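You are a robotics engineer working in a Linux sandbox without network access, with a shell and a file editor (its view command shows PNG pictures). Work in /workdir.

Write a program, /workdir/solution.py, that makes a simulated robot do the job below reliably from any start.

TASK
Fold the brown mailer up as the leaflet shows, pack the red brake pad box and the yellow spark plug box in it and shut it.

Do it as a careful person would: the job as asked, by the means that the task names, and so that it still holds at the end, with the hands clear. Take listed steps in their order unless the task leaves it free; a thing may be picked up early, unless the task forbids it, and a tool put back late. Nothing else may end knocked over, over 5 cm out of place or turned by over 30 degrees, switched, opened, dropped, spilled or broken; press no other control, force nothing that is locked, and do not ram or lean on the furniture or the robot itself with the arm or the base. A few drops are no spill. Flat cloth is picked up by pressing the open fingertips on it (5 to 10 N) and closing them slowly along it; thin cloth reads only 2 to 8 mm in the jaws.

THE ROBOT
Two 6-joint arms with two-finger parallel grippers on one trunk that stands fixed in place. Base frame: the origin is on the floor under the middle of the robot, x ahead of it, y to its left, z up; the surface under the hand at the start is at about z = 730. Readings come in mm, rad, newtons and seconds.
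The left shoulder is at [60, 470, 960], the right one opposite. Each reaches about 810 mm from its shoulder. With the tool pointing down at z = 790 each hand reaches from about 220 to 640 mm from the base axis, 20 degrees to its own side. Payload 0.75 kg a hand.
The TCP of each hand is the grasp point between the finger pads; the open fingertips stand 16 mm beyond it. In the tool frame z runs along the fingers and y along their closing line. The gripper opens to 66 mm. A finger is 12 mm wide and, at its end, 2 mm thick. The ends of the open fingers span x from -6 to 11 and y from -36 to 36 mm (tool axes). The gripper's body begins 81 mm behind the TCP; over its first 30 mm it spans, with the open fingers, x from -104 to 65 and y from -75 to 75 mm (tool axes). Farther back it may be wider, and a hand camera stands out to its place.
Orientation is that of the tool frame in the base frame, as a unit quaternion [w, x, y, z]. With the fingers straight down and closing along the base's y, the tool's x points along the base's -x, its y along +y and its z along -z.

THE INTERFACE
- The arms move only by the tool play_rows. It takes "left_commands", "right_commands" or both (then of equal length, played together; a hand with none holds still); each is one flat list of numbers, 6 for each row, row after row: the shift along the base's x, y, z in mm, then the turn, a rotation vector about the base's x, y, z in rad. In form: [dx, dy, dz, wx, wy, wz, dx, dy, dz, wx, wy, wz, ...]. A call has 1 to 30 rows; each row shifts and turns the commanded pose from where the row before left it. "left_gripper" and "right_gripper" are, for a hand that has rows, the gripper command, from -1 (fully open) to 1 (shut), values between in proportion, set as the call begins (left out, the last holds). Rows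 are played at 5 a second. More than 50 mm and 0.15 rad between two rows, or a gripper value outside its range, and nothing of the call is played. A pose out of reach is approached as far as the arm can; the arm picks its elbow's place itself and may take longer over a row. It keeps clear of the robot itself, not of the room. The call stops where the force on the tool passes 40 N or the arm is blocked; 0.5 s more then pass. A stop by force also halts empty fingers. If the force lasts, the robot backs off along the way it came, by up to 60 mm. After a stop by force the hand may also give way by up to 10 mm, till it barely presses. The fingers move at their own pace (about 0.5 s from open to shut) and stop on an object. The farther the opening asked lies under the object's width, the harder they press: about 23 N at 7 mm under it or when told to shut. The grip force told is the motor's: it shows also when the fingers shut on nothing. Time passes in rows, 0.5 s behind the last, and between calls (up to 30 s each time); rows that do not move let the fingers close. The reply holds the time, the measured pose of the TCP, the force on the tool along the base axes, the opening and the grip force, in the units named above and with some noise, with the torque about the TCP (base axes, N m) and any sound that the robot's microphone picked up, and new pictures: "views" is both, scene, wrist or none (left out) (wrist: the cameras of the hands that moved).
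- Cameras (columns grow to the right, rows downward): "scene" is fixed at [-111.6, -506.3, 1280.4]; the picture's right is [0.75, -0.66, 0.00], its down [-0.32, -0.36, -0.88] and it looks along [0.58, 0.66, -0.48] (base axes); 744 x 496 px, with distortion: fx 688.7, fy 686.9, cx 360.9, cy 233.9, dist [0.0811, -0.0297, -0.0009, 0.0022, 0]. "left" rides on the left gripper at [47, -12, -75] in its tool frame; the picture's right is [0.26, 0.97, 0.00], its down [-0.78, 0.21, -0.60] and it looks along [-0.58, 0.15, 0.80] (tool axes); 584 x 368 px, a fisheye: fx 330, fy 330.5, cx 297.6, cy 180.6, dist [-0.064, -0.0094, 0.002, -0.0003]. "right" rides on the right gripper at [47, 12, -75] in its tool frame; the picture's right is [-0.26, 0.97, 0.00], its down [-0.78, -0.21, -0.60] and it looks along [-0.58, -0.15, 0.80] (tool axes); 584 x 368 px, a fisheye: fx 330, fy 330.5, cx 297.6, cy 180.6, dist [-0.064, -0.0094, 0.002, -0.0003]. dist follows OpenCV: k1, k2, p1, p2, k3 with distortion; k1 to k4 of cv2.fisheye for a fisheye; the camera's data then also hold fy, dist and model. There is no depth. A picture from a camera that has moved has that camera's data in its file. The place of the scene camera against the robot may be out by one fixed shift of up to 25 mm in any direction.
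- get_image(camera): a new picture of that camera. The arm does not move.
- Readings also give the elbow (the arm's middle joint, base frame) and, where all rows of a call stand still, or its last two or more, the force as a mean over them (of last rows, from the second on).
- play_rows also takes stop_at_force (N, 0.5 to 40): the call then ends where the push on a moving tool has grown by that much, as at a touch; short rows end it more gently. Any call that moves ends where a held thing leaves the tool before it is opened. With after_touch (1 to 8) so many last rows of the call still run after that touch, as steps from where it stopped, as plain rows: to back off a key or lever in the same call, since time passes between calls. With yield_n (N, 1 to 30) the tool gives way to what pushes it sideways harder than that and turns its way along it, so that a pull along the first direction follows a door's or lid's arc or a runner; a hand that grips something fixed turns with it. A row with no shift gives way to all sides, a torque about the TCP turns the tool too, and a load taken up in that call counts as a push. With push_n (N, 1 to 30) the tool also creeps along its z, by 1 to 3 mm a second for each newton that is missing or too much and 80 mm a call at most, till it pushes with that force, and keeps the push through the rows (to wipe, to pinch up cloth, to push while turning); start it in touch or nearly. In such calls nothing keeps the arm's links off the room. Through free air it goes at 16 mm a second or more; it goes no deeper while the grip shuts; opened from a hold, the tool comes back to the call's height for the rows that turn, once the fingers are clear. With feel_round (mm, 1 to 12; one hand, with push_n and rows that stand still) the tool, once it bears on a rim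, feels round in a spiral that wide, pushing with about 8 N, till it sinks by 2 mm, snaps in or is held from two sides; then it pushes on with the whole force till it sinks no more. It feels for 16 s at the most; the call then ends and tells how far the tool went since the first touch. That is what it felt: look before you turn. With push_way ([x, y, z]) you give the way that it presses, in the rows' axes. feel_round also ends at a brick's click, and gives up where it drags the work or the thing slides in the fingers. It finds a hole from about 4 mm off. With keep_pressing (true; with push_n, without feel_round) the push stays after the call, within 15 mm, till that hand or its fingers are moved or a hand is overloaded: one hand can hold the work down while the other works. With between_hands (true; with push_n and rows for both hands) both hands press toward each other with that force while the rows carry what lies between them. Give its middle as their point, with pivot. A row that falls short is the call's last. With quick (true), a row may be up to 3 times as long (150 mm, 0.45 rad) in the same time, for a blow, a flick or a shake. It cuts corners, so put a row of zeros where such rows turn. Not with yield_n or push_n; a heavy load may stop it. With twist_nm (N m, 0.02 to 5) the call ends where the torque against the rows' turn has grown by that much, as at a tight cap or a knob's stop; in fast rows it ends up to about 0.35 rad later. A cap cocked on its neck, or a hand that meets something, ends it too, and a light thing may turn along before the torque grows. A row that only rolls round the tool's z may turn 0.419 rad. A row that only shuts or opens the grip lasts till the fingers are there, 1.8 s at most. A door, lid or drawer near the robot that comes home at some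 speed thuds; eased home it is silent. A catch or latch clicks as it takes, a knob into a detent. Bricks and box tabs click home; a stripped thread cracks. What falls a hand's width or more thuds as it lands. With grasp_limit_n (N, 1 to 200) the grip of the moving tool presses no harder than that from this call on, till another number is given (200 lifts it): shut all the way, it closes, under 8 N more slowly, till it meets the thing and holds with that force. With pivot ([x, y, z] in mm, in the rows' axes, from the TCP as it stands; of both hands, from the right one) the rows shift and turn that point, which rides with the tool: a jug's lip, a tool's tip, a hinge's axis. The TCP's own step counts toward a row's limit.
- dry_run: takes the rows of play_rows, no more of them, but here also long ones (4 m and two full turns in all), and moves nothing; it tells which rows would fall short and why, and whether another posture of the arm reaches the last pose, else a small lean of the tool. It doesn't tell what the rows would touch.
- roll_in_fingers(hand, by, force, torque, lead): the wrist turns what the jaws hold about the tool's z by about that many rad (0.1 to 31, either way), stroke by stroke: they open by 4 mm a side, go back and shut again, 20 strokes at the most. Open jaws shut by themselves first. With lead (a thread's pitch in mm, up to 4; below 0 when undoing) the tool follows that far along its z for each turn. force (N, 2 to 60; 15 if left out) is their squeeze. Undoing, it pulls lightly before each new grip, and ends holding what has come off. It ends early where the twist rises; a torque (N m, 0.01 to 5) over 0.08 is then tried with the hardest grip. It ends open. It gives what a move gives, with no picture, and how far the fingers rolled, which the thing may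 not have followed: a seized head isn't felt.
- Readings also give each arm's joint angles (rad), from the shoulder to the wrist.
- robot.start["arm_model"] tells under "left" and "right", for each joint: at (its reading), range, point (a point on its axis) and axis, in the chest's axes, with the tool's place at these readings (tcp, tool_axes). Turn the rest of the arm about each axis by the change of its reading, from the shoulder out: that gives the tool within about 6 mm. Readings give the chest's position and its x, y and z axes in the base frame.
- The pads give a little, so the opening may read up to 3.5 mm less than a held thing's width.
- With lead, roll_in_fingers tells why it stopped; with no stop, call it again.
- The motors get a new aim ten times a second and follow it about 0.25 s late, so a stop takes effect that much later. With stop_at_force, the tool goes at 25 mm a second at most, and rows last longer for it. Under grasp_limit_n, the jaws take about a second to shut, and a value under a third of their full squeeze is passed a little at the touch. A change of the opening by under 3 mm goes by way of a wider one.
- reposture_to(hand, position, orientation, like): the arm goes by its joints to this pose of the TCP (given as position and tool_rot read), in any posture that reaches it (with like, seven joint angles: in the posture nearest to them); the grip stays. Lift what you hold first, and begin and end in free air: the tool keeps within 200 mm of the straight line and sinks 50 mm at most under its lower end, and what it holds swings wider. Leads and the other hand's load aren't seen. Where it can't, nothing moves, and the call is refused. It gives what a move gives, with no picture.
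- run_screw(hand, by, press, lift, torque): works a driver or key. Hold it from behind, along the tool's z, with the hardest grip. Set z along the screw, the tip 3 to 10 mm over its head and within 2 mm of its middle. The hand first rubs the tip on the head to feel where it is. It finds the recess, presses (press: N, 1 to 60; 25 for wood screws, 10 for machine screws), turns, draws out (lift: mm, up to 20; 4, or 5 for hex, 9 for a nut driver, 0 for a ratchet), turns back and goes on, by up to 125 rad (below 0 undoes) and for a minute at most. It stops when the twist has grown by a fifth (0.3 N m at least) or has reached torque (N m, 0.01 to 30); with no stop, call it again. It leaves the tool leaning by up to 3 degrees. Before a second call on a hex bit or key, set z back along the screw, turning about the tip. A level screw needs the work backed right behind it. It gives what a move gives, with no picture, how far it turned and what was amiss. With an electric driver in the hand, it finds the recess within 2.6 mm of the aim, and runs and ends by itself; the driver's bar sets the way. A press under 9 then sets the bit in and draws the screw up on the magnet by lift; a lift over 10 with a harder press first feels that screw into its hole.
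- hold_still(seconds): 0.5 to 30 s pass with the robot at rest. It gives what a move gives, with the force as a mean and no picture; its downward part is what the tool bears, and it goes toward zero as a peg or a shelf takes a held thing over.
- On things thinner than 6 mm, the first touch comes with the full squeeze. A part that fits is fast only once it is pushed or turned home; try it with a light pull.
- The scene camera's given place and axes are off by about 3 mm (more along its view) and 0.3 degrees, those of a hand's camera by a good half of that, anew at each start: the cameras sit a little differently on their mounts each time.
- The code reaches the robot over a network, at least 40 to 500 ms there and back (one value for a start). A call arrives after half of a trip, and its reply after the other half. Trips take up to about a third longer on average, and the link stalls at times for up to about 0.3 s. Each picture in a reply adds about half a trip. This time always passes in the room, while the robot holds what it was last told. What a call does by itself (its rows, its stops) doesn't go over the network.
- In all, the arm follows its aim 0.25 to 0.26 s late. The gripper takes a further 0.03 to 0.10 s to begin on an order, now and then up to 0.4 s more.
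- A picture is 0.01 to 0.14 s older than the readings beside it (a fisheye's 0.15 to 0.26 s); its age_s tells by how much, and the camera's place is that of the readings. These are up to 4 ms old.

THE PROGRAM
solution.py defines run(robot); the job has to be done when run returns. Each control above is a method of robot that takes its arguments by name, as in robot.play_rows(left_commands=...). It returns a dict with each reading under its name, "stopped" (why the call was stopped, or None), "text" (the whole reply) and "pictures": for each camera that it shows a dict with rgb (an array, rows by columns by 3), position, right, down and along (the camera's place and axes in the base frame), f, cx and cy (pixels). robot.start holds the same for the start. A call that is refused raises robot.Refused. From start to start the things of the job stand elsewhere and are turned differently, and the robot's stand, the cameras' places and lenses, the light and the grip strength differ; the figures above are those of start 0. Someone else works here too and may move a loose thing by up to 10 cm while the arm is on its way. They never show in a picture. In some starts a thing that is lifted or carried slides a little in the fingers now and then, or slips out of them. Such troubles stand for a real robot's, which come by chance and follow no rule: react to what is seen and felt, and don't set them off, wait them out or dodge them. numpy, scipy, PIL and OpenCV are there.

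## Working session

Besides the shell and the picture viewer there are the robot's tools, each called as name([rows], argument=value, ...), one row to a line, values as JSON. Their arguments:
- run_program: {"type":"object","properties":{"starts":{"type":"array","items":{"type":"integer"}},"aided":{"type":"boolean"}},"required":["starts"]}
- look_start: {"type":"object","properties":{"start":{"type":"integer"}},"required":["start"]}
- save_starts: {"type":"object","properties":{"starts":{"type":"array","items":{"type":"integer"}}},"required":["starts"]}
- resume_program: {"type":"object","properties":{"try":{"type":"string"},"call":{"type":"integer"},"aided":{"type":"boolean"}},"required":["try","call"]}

Start 0 reads:
time_s: 0.0
left_position: [333.7, 114.2, 1006.7]
left_tool_rot: [-0.005, 0.001, 1.0, 0.005]
left_contact_force: [-0.6, -0.3, 0.7]
left_wrist_torque: [0.06, 0.02, 0.02]
left_opening: 66.1
left_gripper_force: 0.0
left_joint angles: [0.915, 0.326, 0.0, 1.307, 0.002, 1.524, 0.911]
left_elbow: [153.1, 349.0, 1225.0]
right_position: [449.4, -288.3, 1001.1]
right_tool_rot: [-0.007, -0.002, 1.0, -0.002]
right_contact_force: [0.2, 0.1, -0.1]
right_wrist_torque: [-0.01, 0.07, 0.02]
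right_opening: 66.1
right_gripper_force: 0.1
right_joint angles: [0.436, 0.26, 0.0, 1.424, 0.003, 1.473, 0.431]
right_elbow: [182.0, -413.0, 1235.0]
chest position: [-0.0, 0.1, 960.1]
chest axes: [[1.0, 0.0, 0.0], [0.0, 1.0, 0.0], [0.0, 0.0, 1.0]]
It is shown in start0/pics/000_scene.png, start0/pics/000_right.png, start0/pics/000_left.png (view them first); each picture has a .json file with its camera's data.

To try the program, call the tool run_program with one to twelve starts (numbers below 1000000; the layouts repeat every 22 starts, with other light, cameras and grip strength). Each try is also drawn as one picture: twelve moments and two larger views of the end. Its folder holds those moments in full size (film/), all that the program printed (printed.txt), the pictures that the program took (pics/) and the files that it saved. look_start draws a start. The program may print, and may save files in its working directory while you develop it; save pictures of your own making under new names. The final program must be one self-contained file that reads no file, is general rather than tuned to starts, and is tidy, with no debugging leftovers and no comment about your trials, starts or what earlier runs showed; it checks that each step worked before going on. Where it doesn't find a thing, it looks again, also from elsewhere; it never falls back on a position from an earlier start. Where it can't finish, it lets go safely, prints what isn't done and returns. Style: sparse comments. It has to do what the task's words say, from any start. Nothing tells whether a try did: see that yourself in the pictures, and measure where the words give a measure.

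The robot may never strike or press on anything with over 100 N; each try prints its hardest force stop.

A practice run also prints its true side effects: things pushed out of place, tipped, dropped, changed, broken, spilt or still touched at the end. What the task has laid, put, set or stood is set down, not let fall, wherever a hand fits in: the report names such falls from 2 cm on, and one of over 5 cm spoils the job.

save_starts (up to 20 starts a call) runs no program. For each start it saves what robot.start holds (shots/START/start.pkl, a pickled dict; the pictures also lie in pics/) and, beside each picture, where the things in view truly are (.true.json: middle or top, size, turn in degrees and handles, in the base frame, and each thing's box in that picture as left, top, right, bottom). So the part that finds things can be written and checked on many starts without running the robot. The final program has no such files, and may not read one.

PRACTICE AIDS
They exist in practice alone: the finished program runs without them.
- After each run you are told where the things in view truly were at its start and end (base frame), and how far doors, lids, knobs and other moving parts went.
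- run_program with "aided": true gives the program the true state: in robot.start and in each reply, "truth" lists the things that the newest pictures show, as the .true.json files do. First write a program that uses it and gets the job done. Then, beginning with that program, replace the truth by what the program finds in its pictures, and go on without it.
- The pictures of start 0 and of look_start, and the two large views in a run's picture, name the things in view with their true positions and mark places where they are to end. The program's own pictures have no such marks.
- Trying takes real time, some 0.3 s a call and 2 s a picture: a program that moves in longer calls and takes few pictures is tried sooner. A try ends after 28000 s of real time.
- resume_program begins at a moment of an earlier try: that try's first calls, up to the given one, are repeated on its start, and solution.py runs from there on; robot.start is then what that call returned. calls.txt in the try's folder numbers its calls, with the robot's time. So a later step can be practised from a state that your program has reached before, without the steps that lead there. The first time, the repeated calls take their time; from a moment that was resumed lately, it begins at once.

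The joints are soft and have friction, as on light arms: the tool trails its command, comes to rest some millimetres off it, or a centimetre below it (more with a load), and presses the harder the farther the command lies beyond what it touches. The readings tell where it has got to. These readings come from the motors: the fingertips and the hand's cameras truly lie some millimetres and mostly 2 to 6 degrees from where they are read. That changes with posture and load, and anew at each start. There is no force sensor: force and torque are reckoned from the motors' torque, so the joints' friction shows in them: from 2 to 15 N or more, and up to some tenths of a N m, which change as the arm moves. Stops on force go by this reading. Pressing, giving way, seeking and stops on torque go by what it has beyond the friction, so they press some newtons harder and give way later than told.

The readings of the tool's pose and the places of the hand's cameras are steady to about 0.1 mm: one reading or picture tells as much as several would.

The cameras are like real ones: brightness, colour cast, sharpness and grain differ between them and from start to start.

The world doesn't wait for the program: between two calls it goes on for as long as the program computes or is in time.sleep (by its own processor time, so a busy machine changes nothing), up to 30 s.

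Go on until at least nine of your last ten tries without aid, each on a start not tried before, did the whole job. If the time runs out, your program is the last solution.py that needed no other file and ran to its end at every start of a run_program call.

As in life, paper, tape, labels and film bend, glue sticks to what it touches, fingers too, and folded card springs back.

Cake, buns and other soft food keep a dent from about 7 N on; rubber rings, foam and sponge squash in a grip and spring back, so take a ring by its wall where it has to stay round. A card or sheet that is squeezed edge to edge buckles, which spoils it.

```bash
cd /workdir; ls -laR . | head -50; cat start0/pics/*.json; nproc; free -g; python3 -V
```

```text
.:
total 16
drwxr-xr-x  4 agent agent 4096 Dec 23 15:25 .
drwxr-xr-x 22 root  root  4096 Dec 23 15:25 ..
drwxr-xr-x  2 agent agent 4096 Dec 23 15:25 pics
drwxr-xr-x  3 agent agent 4096 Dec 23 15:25 start0

./pics:
total 8
drwxr-xr-x 2 agent agent 4096 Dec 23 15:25 .
drwxr-xr-x 4 agent agent 4096 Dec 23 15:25 ..

./start0:
total 12
drwxr-xr-x 3 agent agent 4096 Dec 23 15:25 .
drwxr-xr-x 4 agent agent 4096 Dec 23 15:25 ..
drwxr-xr-x 2 agent agent 4096 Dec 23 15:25 pics

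./start0/pics:
total 1064
drwxr-xr-x 2 agent agent   4096 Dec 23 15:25 .
drwxr-xr-x 3 agent agent   4096 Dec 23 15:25 ..
-rw-r--r-- 1 agent agent    272 Jan  1  1970 000_left.json
-rw-r--r-- 1 agent agent 268540 Jan  1  1970 000_left.png
-rw-r--r-- 1 agent agent    274 Jan  1  1970 000_right.json
-rw-r--r-- 1 agent agent 289619 Jan  1  1970 000_right.png
-rw-r--r-- 1 agent agent    277 Jan  1  1970 000_scene.json
-rw-r--r-- 1 agent agent 506659 Jan  1  1970 000_scene.png
{"position": [286.8, 101.5, 1082.3], "right": [-0.2547, 0.9669, 0.0117], "down": [0.7817, 0.1987, 0.5911], "along": [0.5692, 0.1597, -0.8064], "f": 330.0, "cx": 297.6, "cy": 180.6, "fy": 330.5, "dist": [-0.064, -0.0094, 0.002, -0.0003], "model": "fisheye", "age_s": 0.232}{"position": [403.3, -275.3, 1077.2], "right": [0.2519, 0.9677, -0.0088], "down": [0.7846, -0.199, 0.5873], "along": [0.5665, -0.1549, -0.8094], "f": 330.0, "cx": 297.6, "cy": 180.6, "fy": 330.5, "dist": [-0.064, -0.0094, 0.002, -0.0003], "model": "fisheye", "age_s": 0.157}{"position": [-111.6, -506.3, 1280.4], "right": [0.7526, -0.6584, 0.0], "down": [-0.3186, -0.3641, -0.8752], "along": [0.5762, 0.6587, -0.4838], "f": 688.7, "cx": 360.9, "cy": 233.9, "fy": 686.9, "dist": [0.0811, -0.0297, -0.0009, 0.0022, 0], "model": "radial", "age_s": 0.093}2
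               total        used        free      shared  buff/cache   available
Mem:               3           0           3           0           0           3
Swap:              0           0           0
Python 3.13.15
```

View /workdir/start0/pics/000_scene.png

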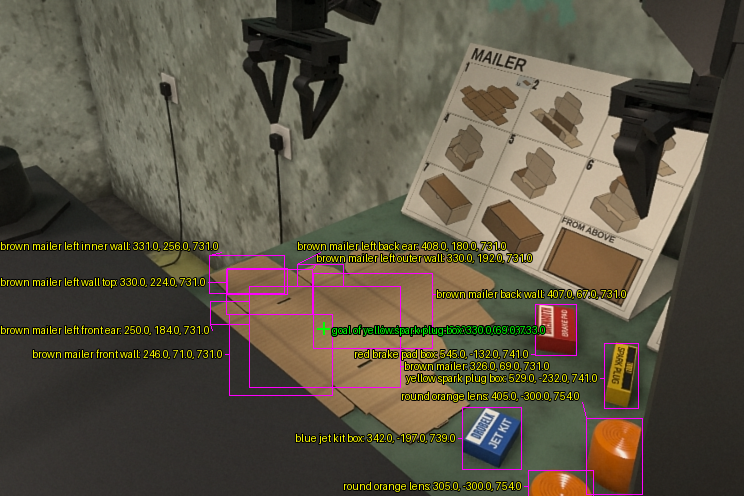

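View /workdir/start0/pics/000_right.png

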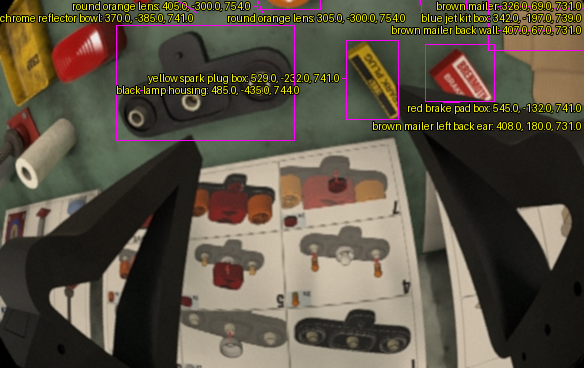

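View /workdir/start0/pics/000_left.png

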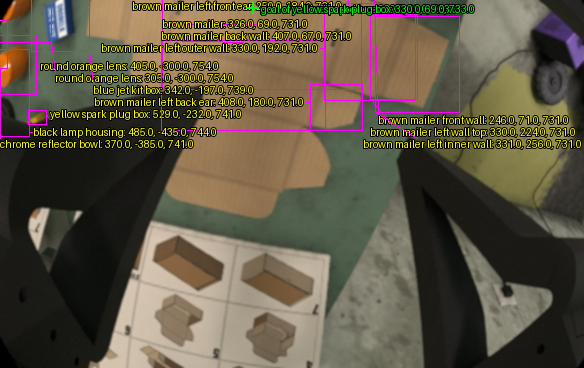

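save_starts(starts=[0,1,2,3,4,5,6,7,8,9,10,11])

```text
shots/0: start.pkl, pics/000_scene.true.json, pics/000_right.true.json, pics/000_left.true.json
shots/1: start.pkl, pics/000_scene.true.json, pics/000_right.true.json, pics/000_left.true.json
shots/2: start.pkl, pics/000_scene.true.json, pics/000_right.true.json, pics/000_left.true.json
shots/3: start.pkl, pics/000_scene.true.json, pics/000_right.true.json, pics/000_left.true.json
shots/4: start.pkl, pics/000_scene.true.json, pics/000_right.true.json, pics/000_left.true.json
shots/5: start.pkl, pics/000_scene.true.json, pics/000_right.true.json, pics/000_left.true.json
shots/6: start.pkl, pics/000_scene.true.json, pics/000_right.true.json, pics/000_left.true.json
shots/7: start.pkl, pics/000_scene.true.json, pics/000_right.true.json, pics/000_left.true.json
shots/8: start.pkl, pics/000_scene.true.json, pics/000_right.true.json, pics/000_left.true.json
shots/9: start.pkl, pics/000_scene.true.json, pics/000_right.true.json, pics/000_left.true.json
shots/10: start.pkl, pics/000_scene.true.json, pics/000_right.true.json, pics/000_left.true.json
shots/11: start.pkl, pics/000_scene.true.json, pics/000_right.true.json, pics/000_left.true.json
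```

look_start(start=1)

```text
time_s: 0.0
left_position: [335.7, 108.6, 1008.6]
left_tool_rot: [-0.005, 0.002, 1.0, 0.006]
left_contact_force: [0.3, -0.4, 1.0]
left_wrist_torque: [0.01, 0.0, 0.04]
left_opening: 66.0
left_gripper_force: 0.0
left_joint angles: [0.918, 0.347, 0.0, 1.269, 0.002, 1.543, 0.915]
left_elbow: [155.8, 344.0, 1221.9]
right_position: [357.7, -215.1, 1030.9]
right_tool_rot: [-0.004, -0.002, 1.0, -0.005]
right_contact_force: [-1.1, -0.5, -0.2]
right_wrist_torque: [0.02, 0.0, -0.05]
right_opening: 66.0
right_gripper_force: 0.1
right_joint angles: [0.709, 0.12, 0.0, 1.517, -0.002, 1.518, 0.705]
right_elbow: [132.1, -407.9, 1251.2]
chest position: [0.1, -0.1, 960.1]
chest axes: [[1.0, 0.0, 0.0], [0.0, 1.0, 0.0], [0.0, 0.0, 1.0]]
pictures: runs/002_start1/pics/000_scene.png, runs/002_start1/pics/000_right.png, runs/002_start1/pics/000_left.png
```

```bash
cd /workdir; for f in shots/0/pics/*.true.json; do echo $f; cat $f; echo; done; ls shots/0/pics; python3 -c "
import pickle
d=pickle.load(open('shots/0/start.pkl','rb'))
for k,v in d.items():
    if k!='pictures': print(k,':',v)
print({k:list(v.keys()) for k,v in d['pictures'].items()})
"; pip list 2>/dev/null
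```

```text
shots/0/pics/000_left.true.json
{"time_s": 0.0, "things": [{"name": "brown mailer", "centre": [326.0, 69.0, 731.0], "size": [186.0, 103.0, 3.0], "yaw": -91.0, "tilt": 0, "foot_top_z": [730.0, 733.0], "box": [162, -46, 361, 89]}, {"name": "red brake pad box", "centre": [545.0, -132.0, 741.0], "size": [46.0, 70.0, 22.0], "yaw": -55.0, "tilt": 0, "foot_top_z": [730.0, 752.0]}, {"name": "brown mailer inside", "top": [330.0, 69.0, 733.0], "size": [142.0, 76.0], "yaw": -91.0}, {"name": "yellow spark plug box", "centre": [529.0, -232.0, 741.0], "size": [24.0, 86.0, 22.0], "yaw": 115.0, "tilt": 0, "foot_top_z": [730.0, 752.0], "box": [28, 110, 46, 124]}, {"name": "round orange lens", "centre": [405.0, -300.0, 754.0], "size": [54.0, 54.0, 48.0], "yaw": -90.0, "tilt": 0, "foot_top_z": [730.0, 777.0], "box": [-12, 35, 36, 94]}, {"name": "round orange lens", "centre": [305.0, -300.0, 754.0], "size": [54.0, 54.0, 48.0], "yaw": -90.0, "tilt": 0, "foot_top_z": [730.0, 777.0], "box": [-16, -40, 51, 42]}, {"name": "brown mailer left outer wall", "centre": [330.0, 192.0, 731.0], "moves": "turns", "axis": [1.0, -0.03, 0.0], "pivot": [329.0, 163.0, 731.0], "now": -0.0, "shut_open": [90.0, 0.0], "box": [324, -5, 415, 100]}, {"name": "chrome reflector bowl", "centre": [370.0, -385.0, 741.0], "size": [45.0, 45.0, 22.0], "yaw": -90.0, "tilt": 0, "foot_top_z": [730.0, 752.0], "box": [-25, 20, 7, 68]}, {"name": "brown mailer back wall", "centre": [407.0, 67.0, 731.0], "moves": "turns", "axis": [-0.03, -1.0, 0.0], "pivot": [378.0, 68.0, 731.0], "now": -0.0, "shut_open": [90.0, 0.0], "box": [161, 40, 325, 130]}, {"name": "brown mailer front wall", "centre": [246.0, 71.0, 731.0], "moves": "turns", "axis": [0.03, 1.0, 0.0], "pivot": [275.0, 71.0, 731.0], "now": 0.0, "shut_open": [90.0, 0.0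], "box": [179, -87, 374, 3]}, {"name": "brown mailer left back ear", "centre": [408.0, 180.0, 731.0], "handles": [[405.0, 197.0, 731.0]], "moves": "turns", "axis": [1.0, -0.03, 0.0], "pivot": [410.0, 157.0, 731.0], "now": 0.0, "shut_open": [90.0, 0.0], "box": [310, 84, 362, 130]}, {"name": "brown mailer left front ear", "centre": [250.0, 184.0, 731.0], "handles": [[254.0, 201.0, 731.0]], "moves": "turns", "axis": [1.0, -0.03, 0.0], "pivot": [247.0, 161.0, 731.0], "now": -0.0, "shut_open": [90.0, 0.0], "box": [348, -50, 409, 9]}, {"name": "brown mailer left wall top", "centre": [330.0, 224.0, 731.0], "moves": "turns", "axis": [1.0, -0.03, 0.0], "pivot": [330.0, 221.0, 731.0], "now": -0.0, "shut_open": [90.0, 0.0], "box": [370, 14, 417, 99]}, {"name": "blue jet kit box", "centre": [342.0, -197.0, 739.0], "size": [40.0, 56.0, 18.0], "yaw": -74.0, "tilt": 0, "foot_top_z": [730.0, 748.0], "box": [31, -14, 89, 51]}, {"name": "black lamp housing", "centre": [485.0, -435.0, 744.0], "size": [226.0, 111.0, 29.0], "yaw": -90.0, "tilt": 0, "foot_top_z": [730.0, 759.0], "box": [-39, 49, 29, 136]}, {"name": "brown mailer left inner wall", "centre": [331.0, 256.0, 731.0], "handles": [[332.0, 276.0, 731.0]], "moves": "turns", "axis": [1.0, -0.03, 0.0], "pivot": [330.0, 227.0, 731.0], "now": -0.0, "shut_open": [90.0, 0.0], "box": [375, 16, 459, 112]}]}
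shots/0/pics/000_right.true.json
{"time_s": 0.0, "things": [{"name": "brown mailer", "centre": [326.0, 69.0, 731.0], "size": [186.0, 103.0, 3.0], "yaw": -91.0, "tilt": 0, "foot_top_z": [730.0, 733.0], "box": [466, -126, 603, 8]}, {"name": "red brake pad box", "centre": [545.0, -132.0, 741.0], "size": [46.0, 70.0, 22.0], "yaw": -55.0, "tilt": 0, "foot_top_z": [730.0, 752.0], "box": [425, 44, 494, 101]}, {"name": "brown mailer inside", "top": [330.0, 69.0, 733.0], "size": [142.0, 76.0], "yaw": -91.0}, {"name": "yellow spark plug box", "centre": [529.0, -232.0, 741.0], "size": [24.0, 86.0, 22.0], "yaw": 115.0, "tilt": 0, "foot_top_z": [730.0, 752.0], "box": [346, 40, 398, 119]}, {"name": "round orange lens", "centre": [405.0, -300.0, 754.0], "size": [54.0, 54.0, 48.0], "yaw": -90.0, "tilt": 0, "foot_top_z": [730.0, 777.0], "box": [257, -45, 320, 9]}, {"name": "round orange lens", "centre": [305.0, -300.0, 754.0], "size": [54.0, 54.0, 48.0], "yaw": -90.0, "tilt": 0, "foot_top_z": [730.0, 777.0], "box": [227, -128, 297, -74]}, {"name": "brown mailer left outer wall", "centre": [330.0, 192.0, 731.0], "moves": "turns", "axis": [1.0, -0.03, 0.0], "pivot": [329.0, 163.0, 731.0], "now": -0.0, "shut_open": [90.0, 0.0]}, {"name": "chrome reflector bowl", "centre": [370.0, -385.0, 741.0], "size": [45.0, 45.0, 22.0], "yaw": -90.0, "tilt": 0, "foot_top_z": [730.0, 752.0], "box": [174, -50, 227, -2]}, {"name": "brown mailer back wall", "centre": [407.0, 67.0, 731.0], "moves": "turns", "axis": [-0.03, -1.0, 0.0], "pivot": [378.0, 68.0, 731.0], "now": -0.0, "shut_open": [90.0, 0.0], "box": [488, -82, 618, 50]}, {"name": "brown mailer front wall", "centre": [246.0, 71.0, 731.0], "moves": "turns", "axis": [0.03, 1.0, 0.0], "pivot": [275.0, 71.0, 731.0], "now": 0.0, "shut_open": [90.0, 0.0]},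 {"name": "brown mailer left back ear", "centre": [408.0, 180.0, 731.0], "handles": [[405.0, 197.0, 731.0]], "moves": "turns", "axis": [1.0, -0.03, 0.0], "pivot": [410.0, 157.0, 731.0], "now": 0.0, "shut_open": [90.0, 0.0], "box": [595, -1, 608, 20]}, {"name": "brown mailer left front ear", "centre": [250.0, 184.0, 731.0], "handles": [[254.0, 201.0, 731.0]], "moves": "turns", "axis": [1.0, -0.03, 0.0], "pivot": [247.0, 161.0, 731.0], "now": -0.0, "shut_open": [90.0, 0.0]}, {"name": "brown mailer left wall top", "centre": [330.0, 224.0, 731.0], "moves": "turns", "axis": [1.0, -0.03, 0.0], "pivot": [330.0, 221.0, 731.0], "now": -0.0, "shut_open": [90.0, 0.0]}, {"name": "blue jet kit box", "centre": [342.0, -197.0, 739.0], "size": [40.0, 56.0, 18.0], "yaw": -74.0, "tilt": 0, "foot_top_z": [730.0, 748.0], "box": [344, -117, 417, -51]}, {"name": "black lamp housing", "centre": [485.0, -435.0, 744.0], "size": [226.0, 111.0, 29.0], "yaw": -90.0, "tilt": 0, "foot_top_z": [730.0, 759.0], "box": [116, 25, 294, 140]}, {"name": "brown mailer left inner wall", "centre": [331.0, 256.0, 731.0], "handles": [[332.0, 276.0, 731.0]], "moves": "turns", "axis": [1.0, -0.03, 0.0], "pivot": [330.0, 227.0, 731.0], "now": -0.0, "shut_open": [90.0, 0.0]}]}
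shots/0/pics/000_scene.true.json
{"time_s": 0.0, "things": [{"name": "brown mailer", "centre": [326.0, 69.0, 731.0], "size": [186.0, 103.0, 3.0], "yaw": -91.0, "tilt": 0, "foot_top_z": [730.0, 733.0], "box": [249, 286, 400, 387]}, {"name": "red brake pad box", "centre": [545.0, -132.0, 741.0], "size": [46.0, 70.0, 22.0], "yaw": -55.0, "tilt": 0, "foot_top_z": [730.0, 752.0], "box": [535, 304, 576, 355]}, {"name": "brown mailer inside", "top": [330.0, 69.0, 733.0], "size": [142.0, 76.0], "yaw": -91.0}, {"name": "yellow spark plug box", "centre": [529.0, -232.0, 741.0], "size": [24.0, 86.0, 22.0], "yaw": 115.0, "tilt": 0, "foot_top_z": [730.0, 752.0], "box": [604, 343, 638, 408]}, {"name": "round orange lens", "centre": [405.0, -300.0, 754.0], "size": [54.0, 54.0, 48.0], "yaw": -90.0, "tilt": 0, "foot_top_z": [730.0, 777.0], "box": [586, 418, 642, 494]}, {"name": "round orange lens", "centre": [305.0, -300.0, 754.0], "size": [54.0, 54.0, 48.0], "yaw": -90.0, "tilt": 0, "foot_top_z": [730.0, 777.0], "box": [528, 470, 593, 499]}, {"name": "brown mailer left outer wall", "centre": [330.0, 192.0, 731.0], "moves": "turns", "axis": [1.0, -0.03, 0.0], "pivot": [329.0, 163.0, 731.0], "now": -0.0, "shut_open": [90.0, 0.0], "box": [226, 269, 312, 314]}, {"name": "chrome reflector bowl", "centre": [370.0, -385.0, 741.0], "size": [45.0, 45.0, 22.0], "yaw": -90.0, "tilt": 0, "foot_top_z": [730.0, 752.0]}, {"name": "brown mailer back wall", "centre": [407.0, 67.0, 731.0], "moves": "turns", "axis": [-0.03, -1.0, 0.0], "pivot": [378.0, 68.0, 731.0], "now": -0.0, "shut_open": [90.0, 0.0], "box": [313, 273, 432, 348]}, {"name": "brown mailer front wall", "centre": [246.0, 71.0, 731.0], "moves": "turns", "axis": [0.03, 1.0, 0.0], "pivot": [275.0, 71.0, 731.0], "now": 0.0, "shut_open": [90.0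, 0.0], "box": [229, 314, 332, 395]}, {"name": "brown mailer left back ear", "centre": [408.0, 180.0, 731.0], "handles": [[405.0, 197.0, 731.0]], "moves": "turns", "axis": [1.0, -0.03, 0.0], "pivot": [410.0, 157.0, 731.0], "now": 0.0, "shut_open": [90.0, 0.0], "box": [297, 264, 343, 286]}, {"name": "brown mailer left front ear", "centre": [250.0, 184.0, 731.0], "handles": [[254.0, 201.0, 731.0]], "moves": "turns", "axis": [1.0, -0.03, 0.0], "pivot": [247.0, 161.0, 731.0], "now": -0.0, "shut_open": [90.0, 0.0], "box": [210, 301, 249, 324]}, {"name": "brown mailer left wall top", "centre": [330.0, 224.0, 731.0], "moves": "turns", "axis": [1.0, -0.03, 0.0], "pivot": [330.0, 221.0, 731.0], "now": -0.0, "shut_open": [90.0, 0.0], "box": [227, 268, 287, 294]}, {"name": "blue jet kit box", "centre": [342.0, -197.0, 739.0], "size": [40.0, 56.0, 18.0], "yaw": -74.0, "tilt": 0, "foot_top_z": [730.0, 748.0], "box": [462, 407, 521, 469]}, {"name": "black lamp housing", "centre": [485.0, -435.0, 744.0], "size": [226.0, 111.0, 29.0], "yaw": -90.0, "tilt": 0, "foot_top_z": [730.0, 759.0]}, {"name": "brown mailer left inner wall", "centre": [331.0, 256.0, 731.0], "handles": [[332.0, 276.0, 731.0]], "moves": "turns", "axis": [1.0, -0.03, 0.0], "pivot": [330.0, 227.0, 731.0], "now": -0.0, "shut_open": [90.0, 0.0], "box": [209, 255, 284, 293]}]}
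000_left.json
000_left.png
000_left.true.json
000_right.json
000_right.png
000_right.true.json
000_scene.json
000_scene.png
000_scene.true.json
stopped : None
text : time_s: 0.0
left_position: [333.7, 114.2, 1006.7]
left_tool_rot: [-0.005, 0.001, 1.0, 0.005]
left_contact_force: [-0.6, -0.3, 0.7]
left_wrist_torque: [0.06, 0.02, 0.02]
left_opening: 66.1
left_gripper_force: 0.0
left_joint angles: [0.915, 0.326, 0.0, 1.307, 0.002, 1.524, 0.911]
left_elbow: [153.1, 349.0, 1225.0]
right_position: [449.4, -288.3, 1001.1]
right_tool_rot: [-0.007, -0.002, 1.0, -0.002]
right_contact_force: [0.2, 0.1, -0.1]
right_wrist_torque: [-0.01, 0.07, 0.02]
right_opening: 66.1
right_gripper_force: 0.1
right_joint angles: [0.436, 0.26, 0.0, 1.424, 0.003, 1.473, 0.431]
right_elbow: [182.0, -413.0, 1235.0]
chest position: [-0.0, 0.1, 960.1]
chest axes: [[1.0, 0.0, 0.0], [0.0, 1.0, 0.0], [0.0, 0.0, 1.0]]
time_s : 0.0
left_position : [333.7, 114.2, 1006.7]
left_tool_rot : [-0.005, 0.001, 1.0, 0.005]
left_contact_force : [-0.6, -0.3, 0.7]
left_wrist_torque : [0.06, 0.02, 0.02]
left_opening : 66.1
left_gripper_force : 0.0
left_joint angles : [0.915, 0.326, 0.0, 1.307, 0.002, 1.524, 0.911]
left_elbow : [153.1, 349.0, 1225.0]
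right_position : [449.4, -288.3, 1001.1]
right_tool_rot : [-0.007, -0.002, 1.0, -0.002]
right_contact_force : [0.2, 0.1, -0.1]
right_wrist_torque : [-0.01, 0.07, 0.02]
right_opening : 66.1
right_gripper_force : 0.1
right_joint angles : [0.436, 0.26, 0.0, 1.424, 0.003, 1.473, 0.431]
right_elbow : [182.0, -413.0, 1235.0]
chest position : [-0.0, 0.1, 960.1]
chest axes : [[1.0, 0.0, 0.0], [0.0, 1.0, 0.0], [0.0, 0.0, 1.0]]
arm_model : {'left': {'at': [0.9142, 0.32568, 0.0, 1.30725, 0.00244, 1.52402, 0.91124], 'range': [[-3.05433, 3.05433], [-1.81514, 1.22173], [0.0, 0.0], [0.03491, 3.10669], [-3.05433, 3.05433], [-1.8326, 2.19911], [-3.05433, 3.05433]], 'point': [[60.0, 470.0, -48.0], [60.0, 470.0, 0.0], [60.0, 470.0, 0.0], [153.0, 349.3, 265.2], [274.9, 191.1, 252.7], [335.8, 112.1, 246.5], [334.6, 113.2, 141.8]], 'axis': [[0.0, 0.0, -1.0], [0.7921, 0.6104, 0.0], [0.0, 0.0, 0.0], [0.7921, 0.6104, 0.0], [-0.6092, 0.7906, 0.0622], [0.792, 0.6105, -0.0024], [0.0113, -0.0108, 0.9999]], 'slides': [False, False, False, False, False, False, False], 'tcp': [333.6, 114.2, 46.8], 'tool_axes': [[-0.9999, 0.002, 0.0106], [0.0021, 0.9999, 0.0107], [-0.0106, 0.0108, -0.9999]]}, 'right': {'at': [0.43546, 0.25953, 0.0, 1.42436, 0.00279, 1.47341, 0.43127], 'range': [[-3.05433, 3.05433], [-1.81514, 1.22173], [0.0, 0.0], [0.03491, 3.10669], [-3.05433, 3.05433], [-1.8326, 2.19911], [-3.05433, 3.05433]], 'point': [[60.0, -470.0, -48.0], [60.0, -470.0, 0.0], [60.0, -470.0, 0.0], [182.0, -413.2, 274.7], [362.2, -329.4, 252.1], [452.2, -287.5, 240.8], [450.6, -287.9, 136.1]], 'axis': [[0.0, 0.0, 1.0], [-0.4219, 0.9066, 0.0], [0.0, 0.0, 0.0], [-0.4219, 0.9066, 0.0], [0.9009, 0.4192, -0.1129], [-0.4216, 0.9068, 0.0027], [-0.0154, -0.0042, -0.9999]], 'slides': [False, False, False, False, False, False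, False], 'tcp': [449.3, -288.3, 41.1], 'tool_axes': [[-0.9999, -0.0031, 0.0146], [-0.0031, 1.0, -0.0041], [-0.0146, -0.0042, -0.9999]]}}
{'scene': ['position', 'right', 'down', 'along', 'f', 'cx', 'cy', 'fy', 'dist', 'model', 'age_s', 'rgb'], 'right': ['position', 'right', 'down', 'along', 'f', 'cx', 'cy', 'fy', 'dist', 'model', 'age_s', 'rgb'], 'left': ['position', 'right', 'down', 'along', 'f', 'cx', 'cy', 'fy', 'dist', 'model', 'age_s', 'rgb']}
```

save_starts(starts=[12,13,14,15,16,17,18,19,20,21])

```text
shots/12: start.pkl, pics/000_scene.true.json, pics/000_right.true.json, pics/000_left.true.json
shots/13: start.pkl, pics/000_scene.true.json, pics/000_right.true.json, pics/000_left.true.json
shots/14: start.pkl, pics/000_scene.true.json, pics/000_right.true.json, pics/000_left.true.json
shots/15: start.pkl, pics/000_scene.true.json, pics/000_right.true.json, pics/000_left.true.json
shots/16: start.pkl, pics/000_scene.true.json, pics/000_right.true.json, pics/000_left.true.json
shots/17: start.pkl, pics/000_scene.true.json, pics/000_right.true.json, pics/000_left.true.json
shots/18: start.pkl, pics/000_scene.true.json, pics/000_right.true.json, pics/000_left.true.json
shots/19: start.pkl, pics/000_scene.true.json, pics/000_right.true.json, pics/000_left.true.json
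shots/20: start.pkl, pics/000_scene.true.json, pics/000_right.true.json, pics/000_left.true.json
shots/21: start.pkl, pics/000_scene.true.json, pics/000_right.true.json, pics/000_left.true.json
```

```bash
cd /workdir; mkdir -p tmp; cat > tmp/m.py <<'E'
import pickle,json,numpy as np,cv2
for s in range(22):
    T={}
    for c in ['scene','left','right']:
        for t in json.load(open(f'shots/{s}/pics/000_{c}.true.json'))['things']: T[t['name']]=t
    d=pickle.load(open(f'shots/{s}/start.pkl','rb'))
    def g(n):
        t=T.get(n); 
        return (t['centre'],t['size'],t['yaw']) if t else None
    print(s,g('brown mailer'),g('red brake pad box'),g('yellow spark plug box'),g('blue jet kit box'), d['pictures']['scene']['position'])
    print('   ',[n for n in T if 'mailer' not in n and 'box' not in n], d['left_position'],d['right_position'])
ims=[]
for s in range(22):
    d=pickle.load(open(f'shots/{s}/start.pkl','rb'))
    im=d['pictures']['scene']['rgb'][:,:,::-1].copy()
    cv2.putText(im,str(s),(10,30),0,1,(0,255,255),2)
    ims.append(cv2.resize(im,(620,413)))
ims+= [np.zeros_like(ims[0])]*2
for k in range(2):
    cv2.imwrite(f'tmp/sc{k}.png',np.vstack([np.hstack(ims[k*12+i*3:k*12+i*3+3]) for i in range(4)]))
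d=pickle.load(open(f'shots/0/start.pkl','rb'))
im=d['pictures']['scene']['rgb'][:,:,::-1]
cv2.imwrite('tmp/a.png',cv2.resize(im,None,fx=2.2,fy=2.2,interpolation=cv2.INTER_CUBIC))
E
python3 tmp/m.py
```

```text
0 ([326.0, 69.0, 731.0], [186.0, 103.0, 3.0], -91.0) ([545.0, -132.0, 741.0], [46.0, 70.0, 22.0], -55.0) ([529.0, -232.0, 741.0], [24.0, 86.0, 22.0], 115.0) ([342.0, -197.0, 739.0], [40.0, 56.0, 18.0], -74.0) [-111.6 -506.3 1280.4]
    ['round orange lens', 'chrome reflector bowl', 'black lamp housing'] [333.7, 114.2, 1006.7] [449.4, -288.3, 1001.1]
1 ([354.0, 38.0, 731.0], [186.0, 103.0, 3.0], -57.0) ([487.0, -222.0, 741.0], [46.0, 70.0, 22.0], 158.0) ([564.0, -140.0, 741.0], [24.0, 86.0, 22.0], -109.0) ([323.0, -163.0, 739.0], [40.0, 56.0, 18.0], -121.0) [-259.7 -795.2 2100.8]
    ['round orange lens'] [335.7, 108.6, 1008.6] [357.7, -215.1, 1030.9]
2 ([372.0, 30.0, 731.0], [186.0, 103.0, 3.0], -93.0) ([545.0, -171.0, 741.0], [46.0, 70.0, 22.0], -118.0) ([484.0, -243.0, 741.0], [24.0, 86.0, 22.0], -87.0) ([396.0, -232.0, 739.0], [40.0, 56.0, 18.0], -94.0) [-111.5 -662.7 1670.9]
    ['round orange lens'] [333.5, 115.7, 992.3] [387.7, -254.4, 1059.1]
3 ([323.0, -30.0, 731.0], [186.0, 103.0, 3.0], -67.0) ([560.0, -139.0, 741.0], [46.0, 70.0, 22.0], -157.0) ([463.0, -170.0, 741.0], [24.0, 86.0, 22.0], -171.0) ([287.0, -232.0, 739.0], [40.0, 56.0, 18.0], -84.0) [-234.4 1340.1 2295.3]
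    ['round orange lens', 'chrome reflector bowl', 'large white bulb'] [346.9, 61.4, 1012.7] [363.4, -282.1, 981.8]
4 ([306.0, 24.0, 731.0], [186.0, 103.0, 3.0], -98.0) ([545.0, -137.0, 741.0], [46.0, 70.0, 22.0], 14.0) ([524.0, -251.0, 741.0], [24.0, 86.0, 22.0], 76.0) ([324.0, -230.0, 739.0], [40.0, 56.0, 18.0], -90.0) [ -49.8 -489.4 1433.8]
    ['round orange lens', 'chrome reflector bowl', 'large white bulb', 'black lamp housing', 'red reflector button'] [342.7, 81.6, 1012.2] [411.9, -310.8, 991.2]
5 ([373.0, 16.0, 731.0], [186.0, 103.0, 3.0], -99.0) ([581.0, -272.0, 741.0], [46.0, 70.0, 22.0], -174.0) ([513.0, -260.0, 741.0], [24.0, 86.0, 22.0], 8.0) None [  52.1 -625.5 1816. ]
    ['round orange lens', 'large white bulb', 'chrome reflector bowl'] [404.6, 97.3, 959.7] [388.9, -341.1, 981.0]
6 ([251.0, 7.0, 731.0], [186.0, 103.0, 3.0], -79.0) ([499.0, -248.0, 741.0], [46.0, 70.0, 22.0], -147.0) ([364.0, -260.0, 741.0], [24.0, 86.0, 22.0], -85.0) ([234.0, -252.0, 739.0], [40.0, 56.0, 18.0], -105.0) [ 167.  -546.2 1493.8]
    ['round orange lens', 'chrome reflector bowl', 'black lamp housing'] [344.7, 72.5, 966.7] [396.5, -315.7, 965.3]
7 ([352.0, 57.0, 731.0], [186.0, 103.0, 3.0], -106.0) ([576.0, -151.0, 741.0], [46.0, 70.0, 22.0], -166.0) ([377.0, -223.0, 741.0], [24.0, 86.0, 22.0], -118.0) ([262.0, -205.0, 739.0], [40.0, 56.0, 18.0], -110.0) [ 147.9 -614.  1317.9]
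    ['round orange lens'] [344.2, 74.8, 1040.5] [319.2, -152.0, 1055.7]
8 ([373.0, 20.0, 731.0], [186.0, 103.0, 3.0], -67.0) ([546.0, -182.0, 741.0], [46.0, 70.0, 22.0], -101.0) ([381.0, -216.0, 741.0], [24.0, 86.0, 22.0], -84.0) None [ 255.6  616.8 1388.2]
    [] [343.4, 80.2, 989.0] [309.9, -168.8, 1064.7]
9 ([350.0, 63.0, 731.0], [186.0, 103.0, 3.0], -94.0) ([478.0, -182.0, 741.0], [46.0, 70.0, 22.0], 84.0) ([553.0, -260.0, 741.0], [24.0, 86.0, 22.0], 178.0) None [  24.5  822.9 1616.1]
    ['round orange lens'] [343.8, 76.6, 1001.7] [351.3, -225.6, 1060.5]
10 ([343.0, 77.0, 731.0], [186.0, 103.0, 3.0], -111.0) ([505.0, -266.0, 741.0], [46.0, 70.0, 22.0], -131.0) ([483.0, -154.0, 741.0], [24.0, 86.0, 22.0], -119.0) ([381.0, -159.0, 739.0], [40.0, 56.0, 18.0], -98.0) [-646.1 1256.7 2147.9]
    ['round orange lens'] [328.2, 129.8, 1003.4] [320.2, -147.5, 1051.5]
11 ([355.0, 57.0, 731.0], [186.0, 103.0, 3.0], -97.0) ([532.0, -159.0, 741.0], [46.0, 70.0, 22.0], -160.0) ([492.0, -270.0, 741.0], [24.0, 86.0, 22.0], -110.0) ([299.0, -221.0, 739.0], [40.0, 56.0, 18.0], -92.0) [ 234.7  650.2 1280.5]
    ['round orange lens'] [327.6, 131.3, 1002.3] [378.1, -174.3, 962.3]
12 ([328.0, -27.0, 731.0], [186.0, 103.0, 3.0], -87.0) ([493.0, -239.0, 741.0], [46.0, 70.0, 22.0], 5.0) ([530.0, -318.0, 741.0], [24.0, 86.0, 22.0], -104.0) None [-452.2 -903.6 1908.8]
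    [] [351.3, 4.7, 965.8] [350.3, -295.9, 1045.4]
13 ([335.0, 69.0, 731.0], [186.0, 103.0, 3.0], -78.0) ([509.0, -175.0, 741.0], [46.0, 70.0, 22.0], -54.0) ([380.0, -236.0, 741.0], [24.0, 86.0, 22.0], -89.0) ([260.0, -138.0, 739.0], [40.0, 56.0, 18.0], -97.0) [-112.6 -438.  1320.1]
    ['round orange lens'] [332.8, 118.2, 1008.9] [322.2, -144.1, 1006.1]
14 ([358.0, -12.0, 731.0], [186.0, 103.0, 3.0], -85.0) ([581.0, -228.0, 741.0], [46.0, 70.0, 22.0], -62.0) ([470.0, -263.0, 741.0], [24.0, 86.0, 22.0], 36.0) ([333.0, -276.0, 739.0], [40.0, 56.0, 18.0], -87.0) [  -3.3  808.  1517.1]
    ['round orange lens', 'chrome reflector bowl', 'large white bulb', 'red reflector button', 'black lamp housing', 'small orange bulb'] [346.2, 62.4, 1002.9] [446.6, -373.4, 967.0]
15 ([378.0, 48.0, 731.0], [186.0, 103.0, 3.0], -71.0) ([554.0, -180.0, 741.0], [46.0, 70.0, 22.0], 178.0) ([462.0, -198.0, 741.0], [24.0, 86.0, 22.0], 160.0) ([299.0, -159.0, 739.0], [40.0, 56.0, 18.0], -64.0) [ 185.2  561.1 1443.7]
    ['round orange lens', 'chrome reflector bowl', 'black lamp housing', 'large white bulb'] [335.4, 109.2, 1043.9] [433.0, -239.2, 967.3]
16 ([353.0, 85.0, 731.0], [186.0, 103.0, 3.0], -78.0) ([458.0, -177.0, 741.0], [46.0, 70.0, 22.0], -62.0) ([553.0, -247.0, 741.0], [24.0, 86.0, 22.0], 168.0) ([325.0, -185.0, 739.0], [40.0, 56.0, 18.0], -88.0) [ 275.5  604.5 1426. ]
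    ['round orange lens'] [322.2, 145.1, 1041.5] [372.0, -188.7, 1005.6]
17 ([315.0, 51.0, 731.0], [186.0, 103.0, 3.0], -73.0) ([520.0, -258.0, 741.0], [46.0, 70.0, 22.0], 105.0) ([386.0, -218.0, 741.0], [24.0, 86.0, 22.0], -84.0) ([268.0, -165.0, 739.0], [40.0, 56.0, 18.0], -87.0) [ 206.9  548.2 1441.8]
    ['round orange lens', 'chrome reflector bowl', 'large white bulb', 'red reflector button', 'black lamp housing', 'small orange bulb'] [285.1, 44.2, 1043.6] [392.3, -287.5, 1015.6]
18 ([366.0, 47.0, 731.0], [186.0, 103.0, 3.0], -75.0) ([520.0, -260.0, 741.0], [46.0, 70.0, 22.0], -93.0) ([547.0, -140.0, 741.0], [24.0, 86.0, 22.0], 61.0) ([284.0, -192.0, 739.0], [40.0, 56.0, 18.0], -91.0) [-402.  -786.2 1989.8]
    [] [386.3, 156.6, 956.7] [311.8, -164.9, 1049.1]
19 ([292.0, -18.0, 731.0], [186.0, 103.0, 3.0], -108.0) ([461.0, -256.0, 741.0], [46.0, 70.0, 22.0], -98.0) ([346.0, -253.0, 741.0], [24.0, 86.0, 22.0], -89.0) None [ 144.1  561.5 1359.5]
    [] [287.5, -3.9, 933.5] [366.3, -374.6, 1049.0]
20 ([345.0, 72.0, 731.0], [186.0, 103.0, 3.0], -109.0) ([519.0, -231.0, 741.0], [46.0, 70.0, 22.0], 104.0) ([537.0, -140.0, 741.0], [24.0, 86.0, 22.0], 107.0) ([272.0, -208.0, 739.0], [40.0, 56.0, 18.0], -56.0) [ 236.4 -568.4 1383.6]
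    ['round orange lens'] [327.2, 131.0, 1000.1] [365.5, -200.6, 1008.0]
21 ([309.0, 44.0, 731.0], [186.0, 103.0, 3.0], -83.0) ([522.0, -159.0, 741.0], [46.0, 70.0, 22.0], 66.0) ([503.0, -260.0, 741.0], [24.0, 86.0, 22.0], -50.0) None [ -90.5 -459.8 1422.9]
    ['round orange lens'] [402.2, 107.1, 955.4] [427.9, -305.9, 1022.6]
```

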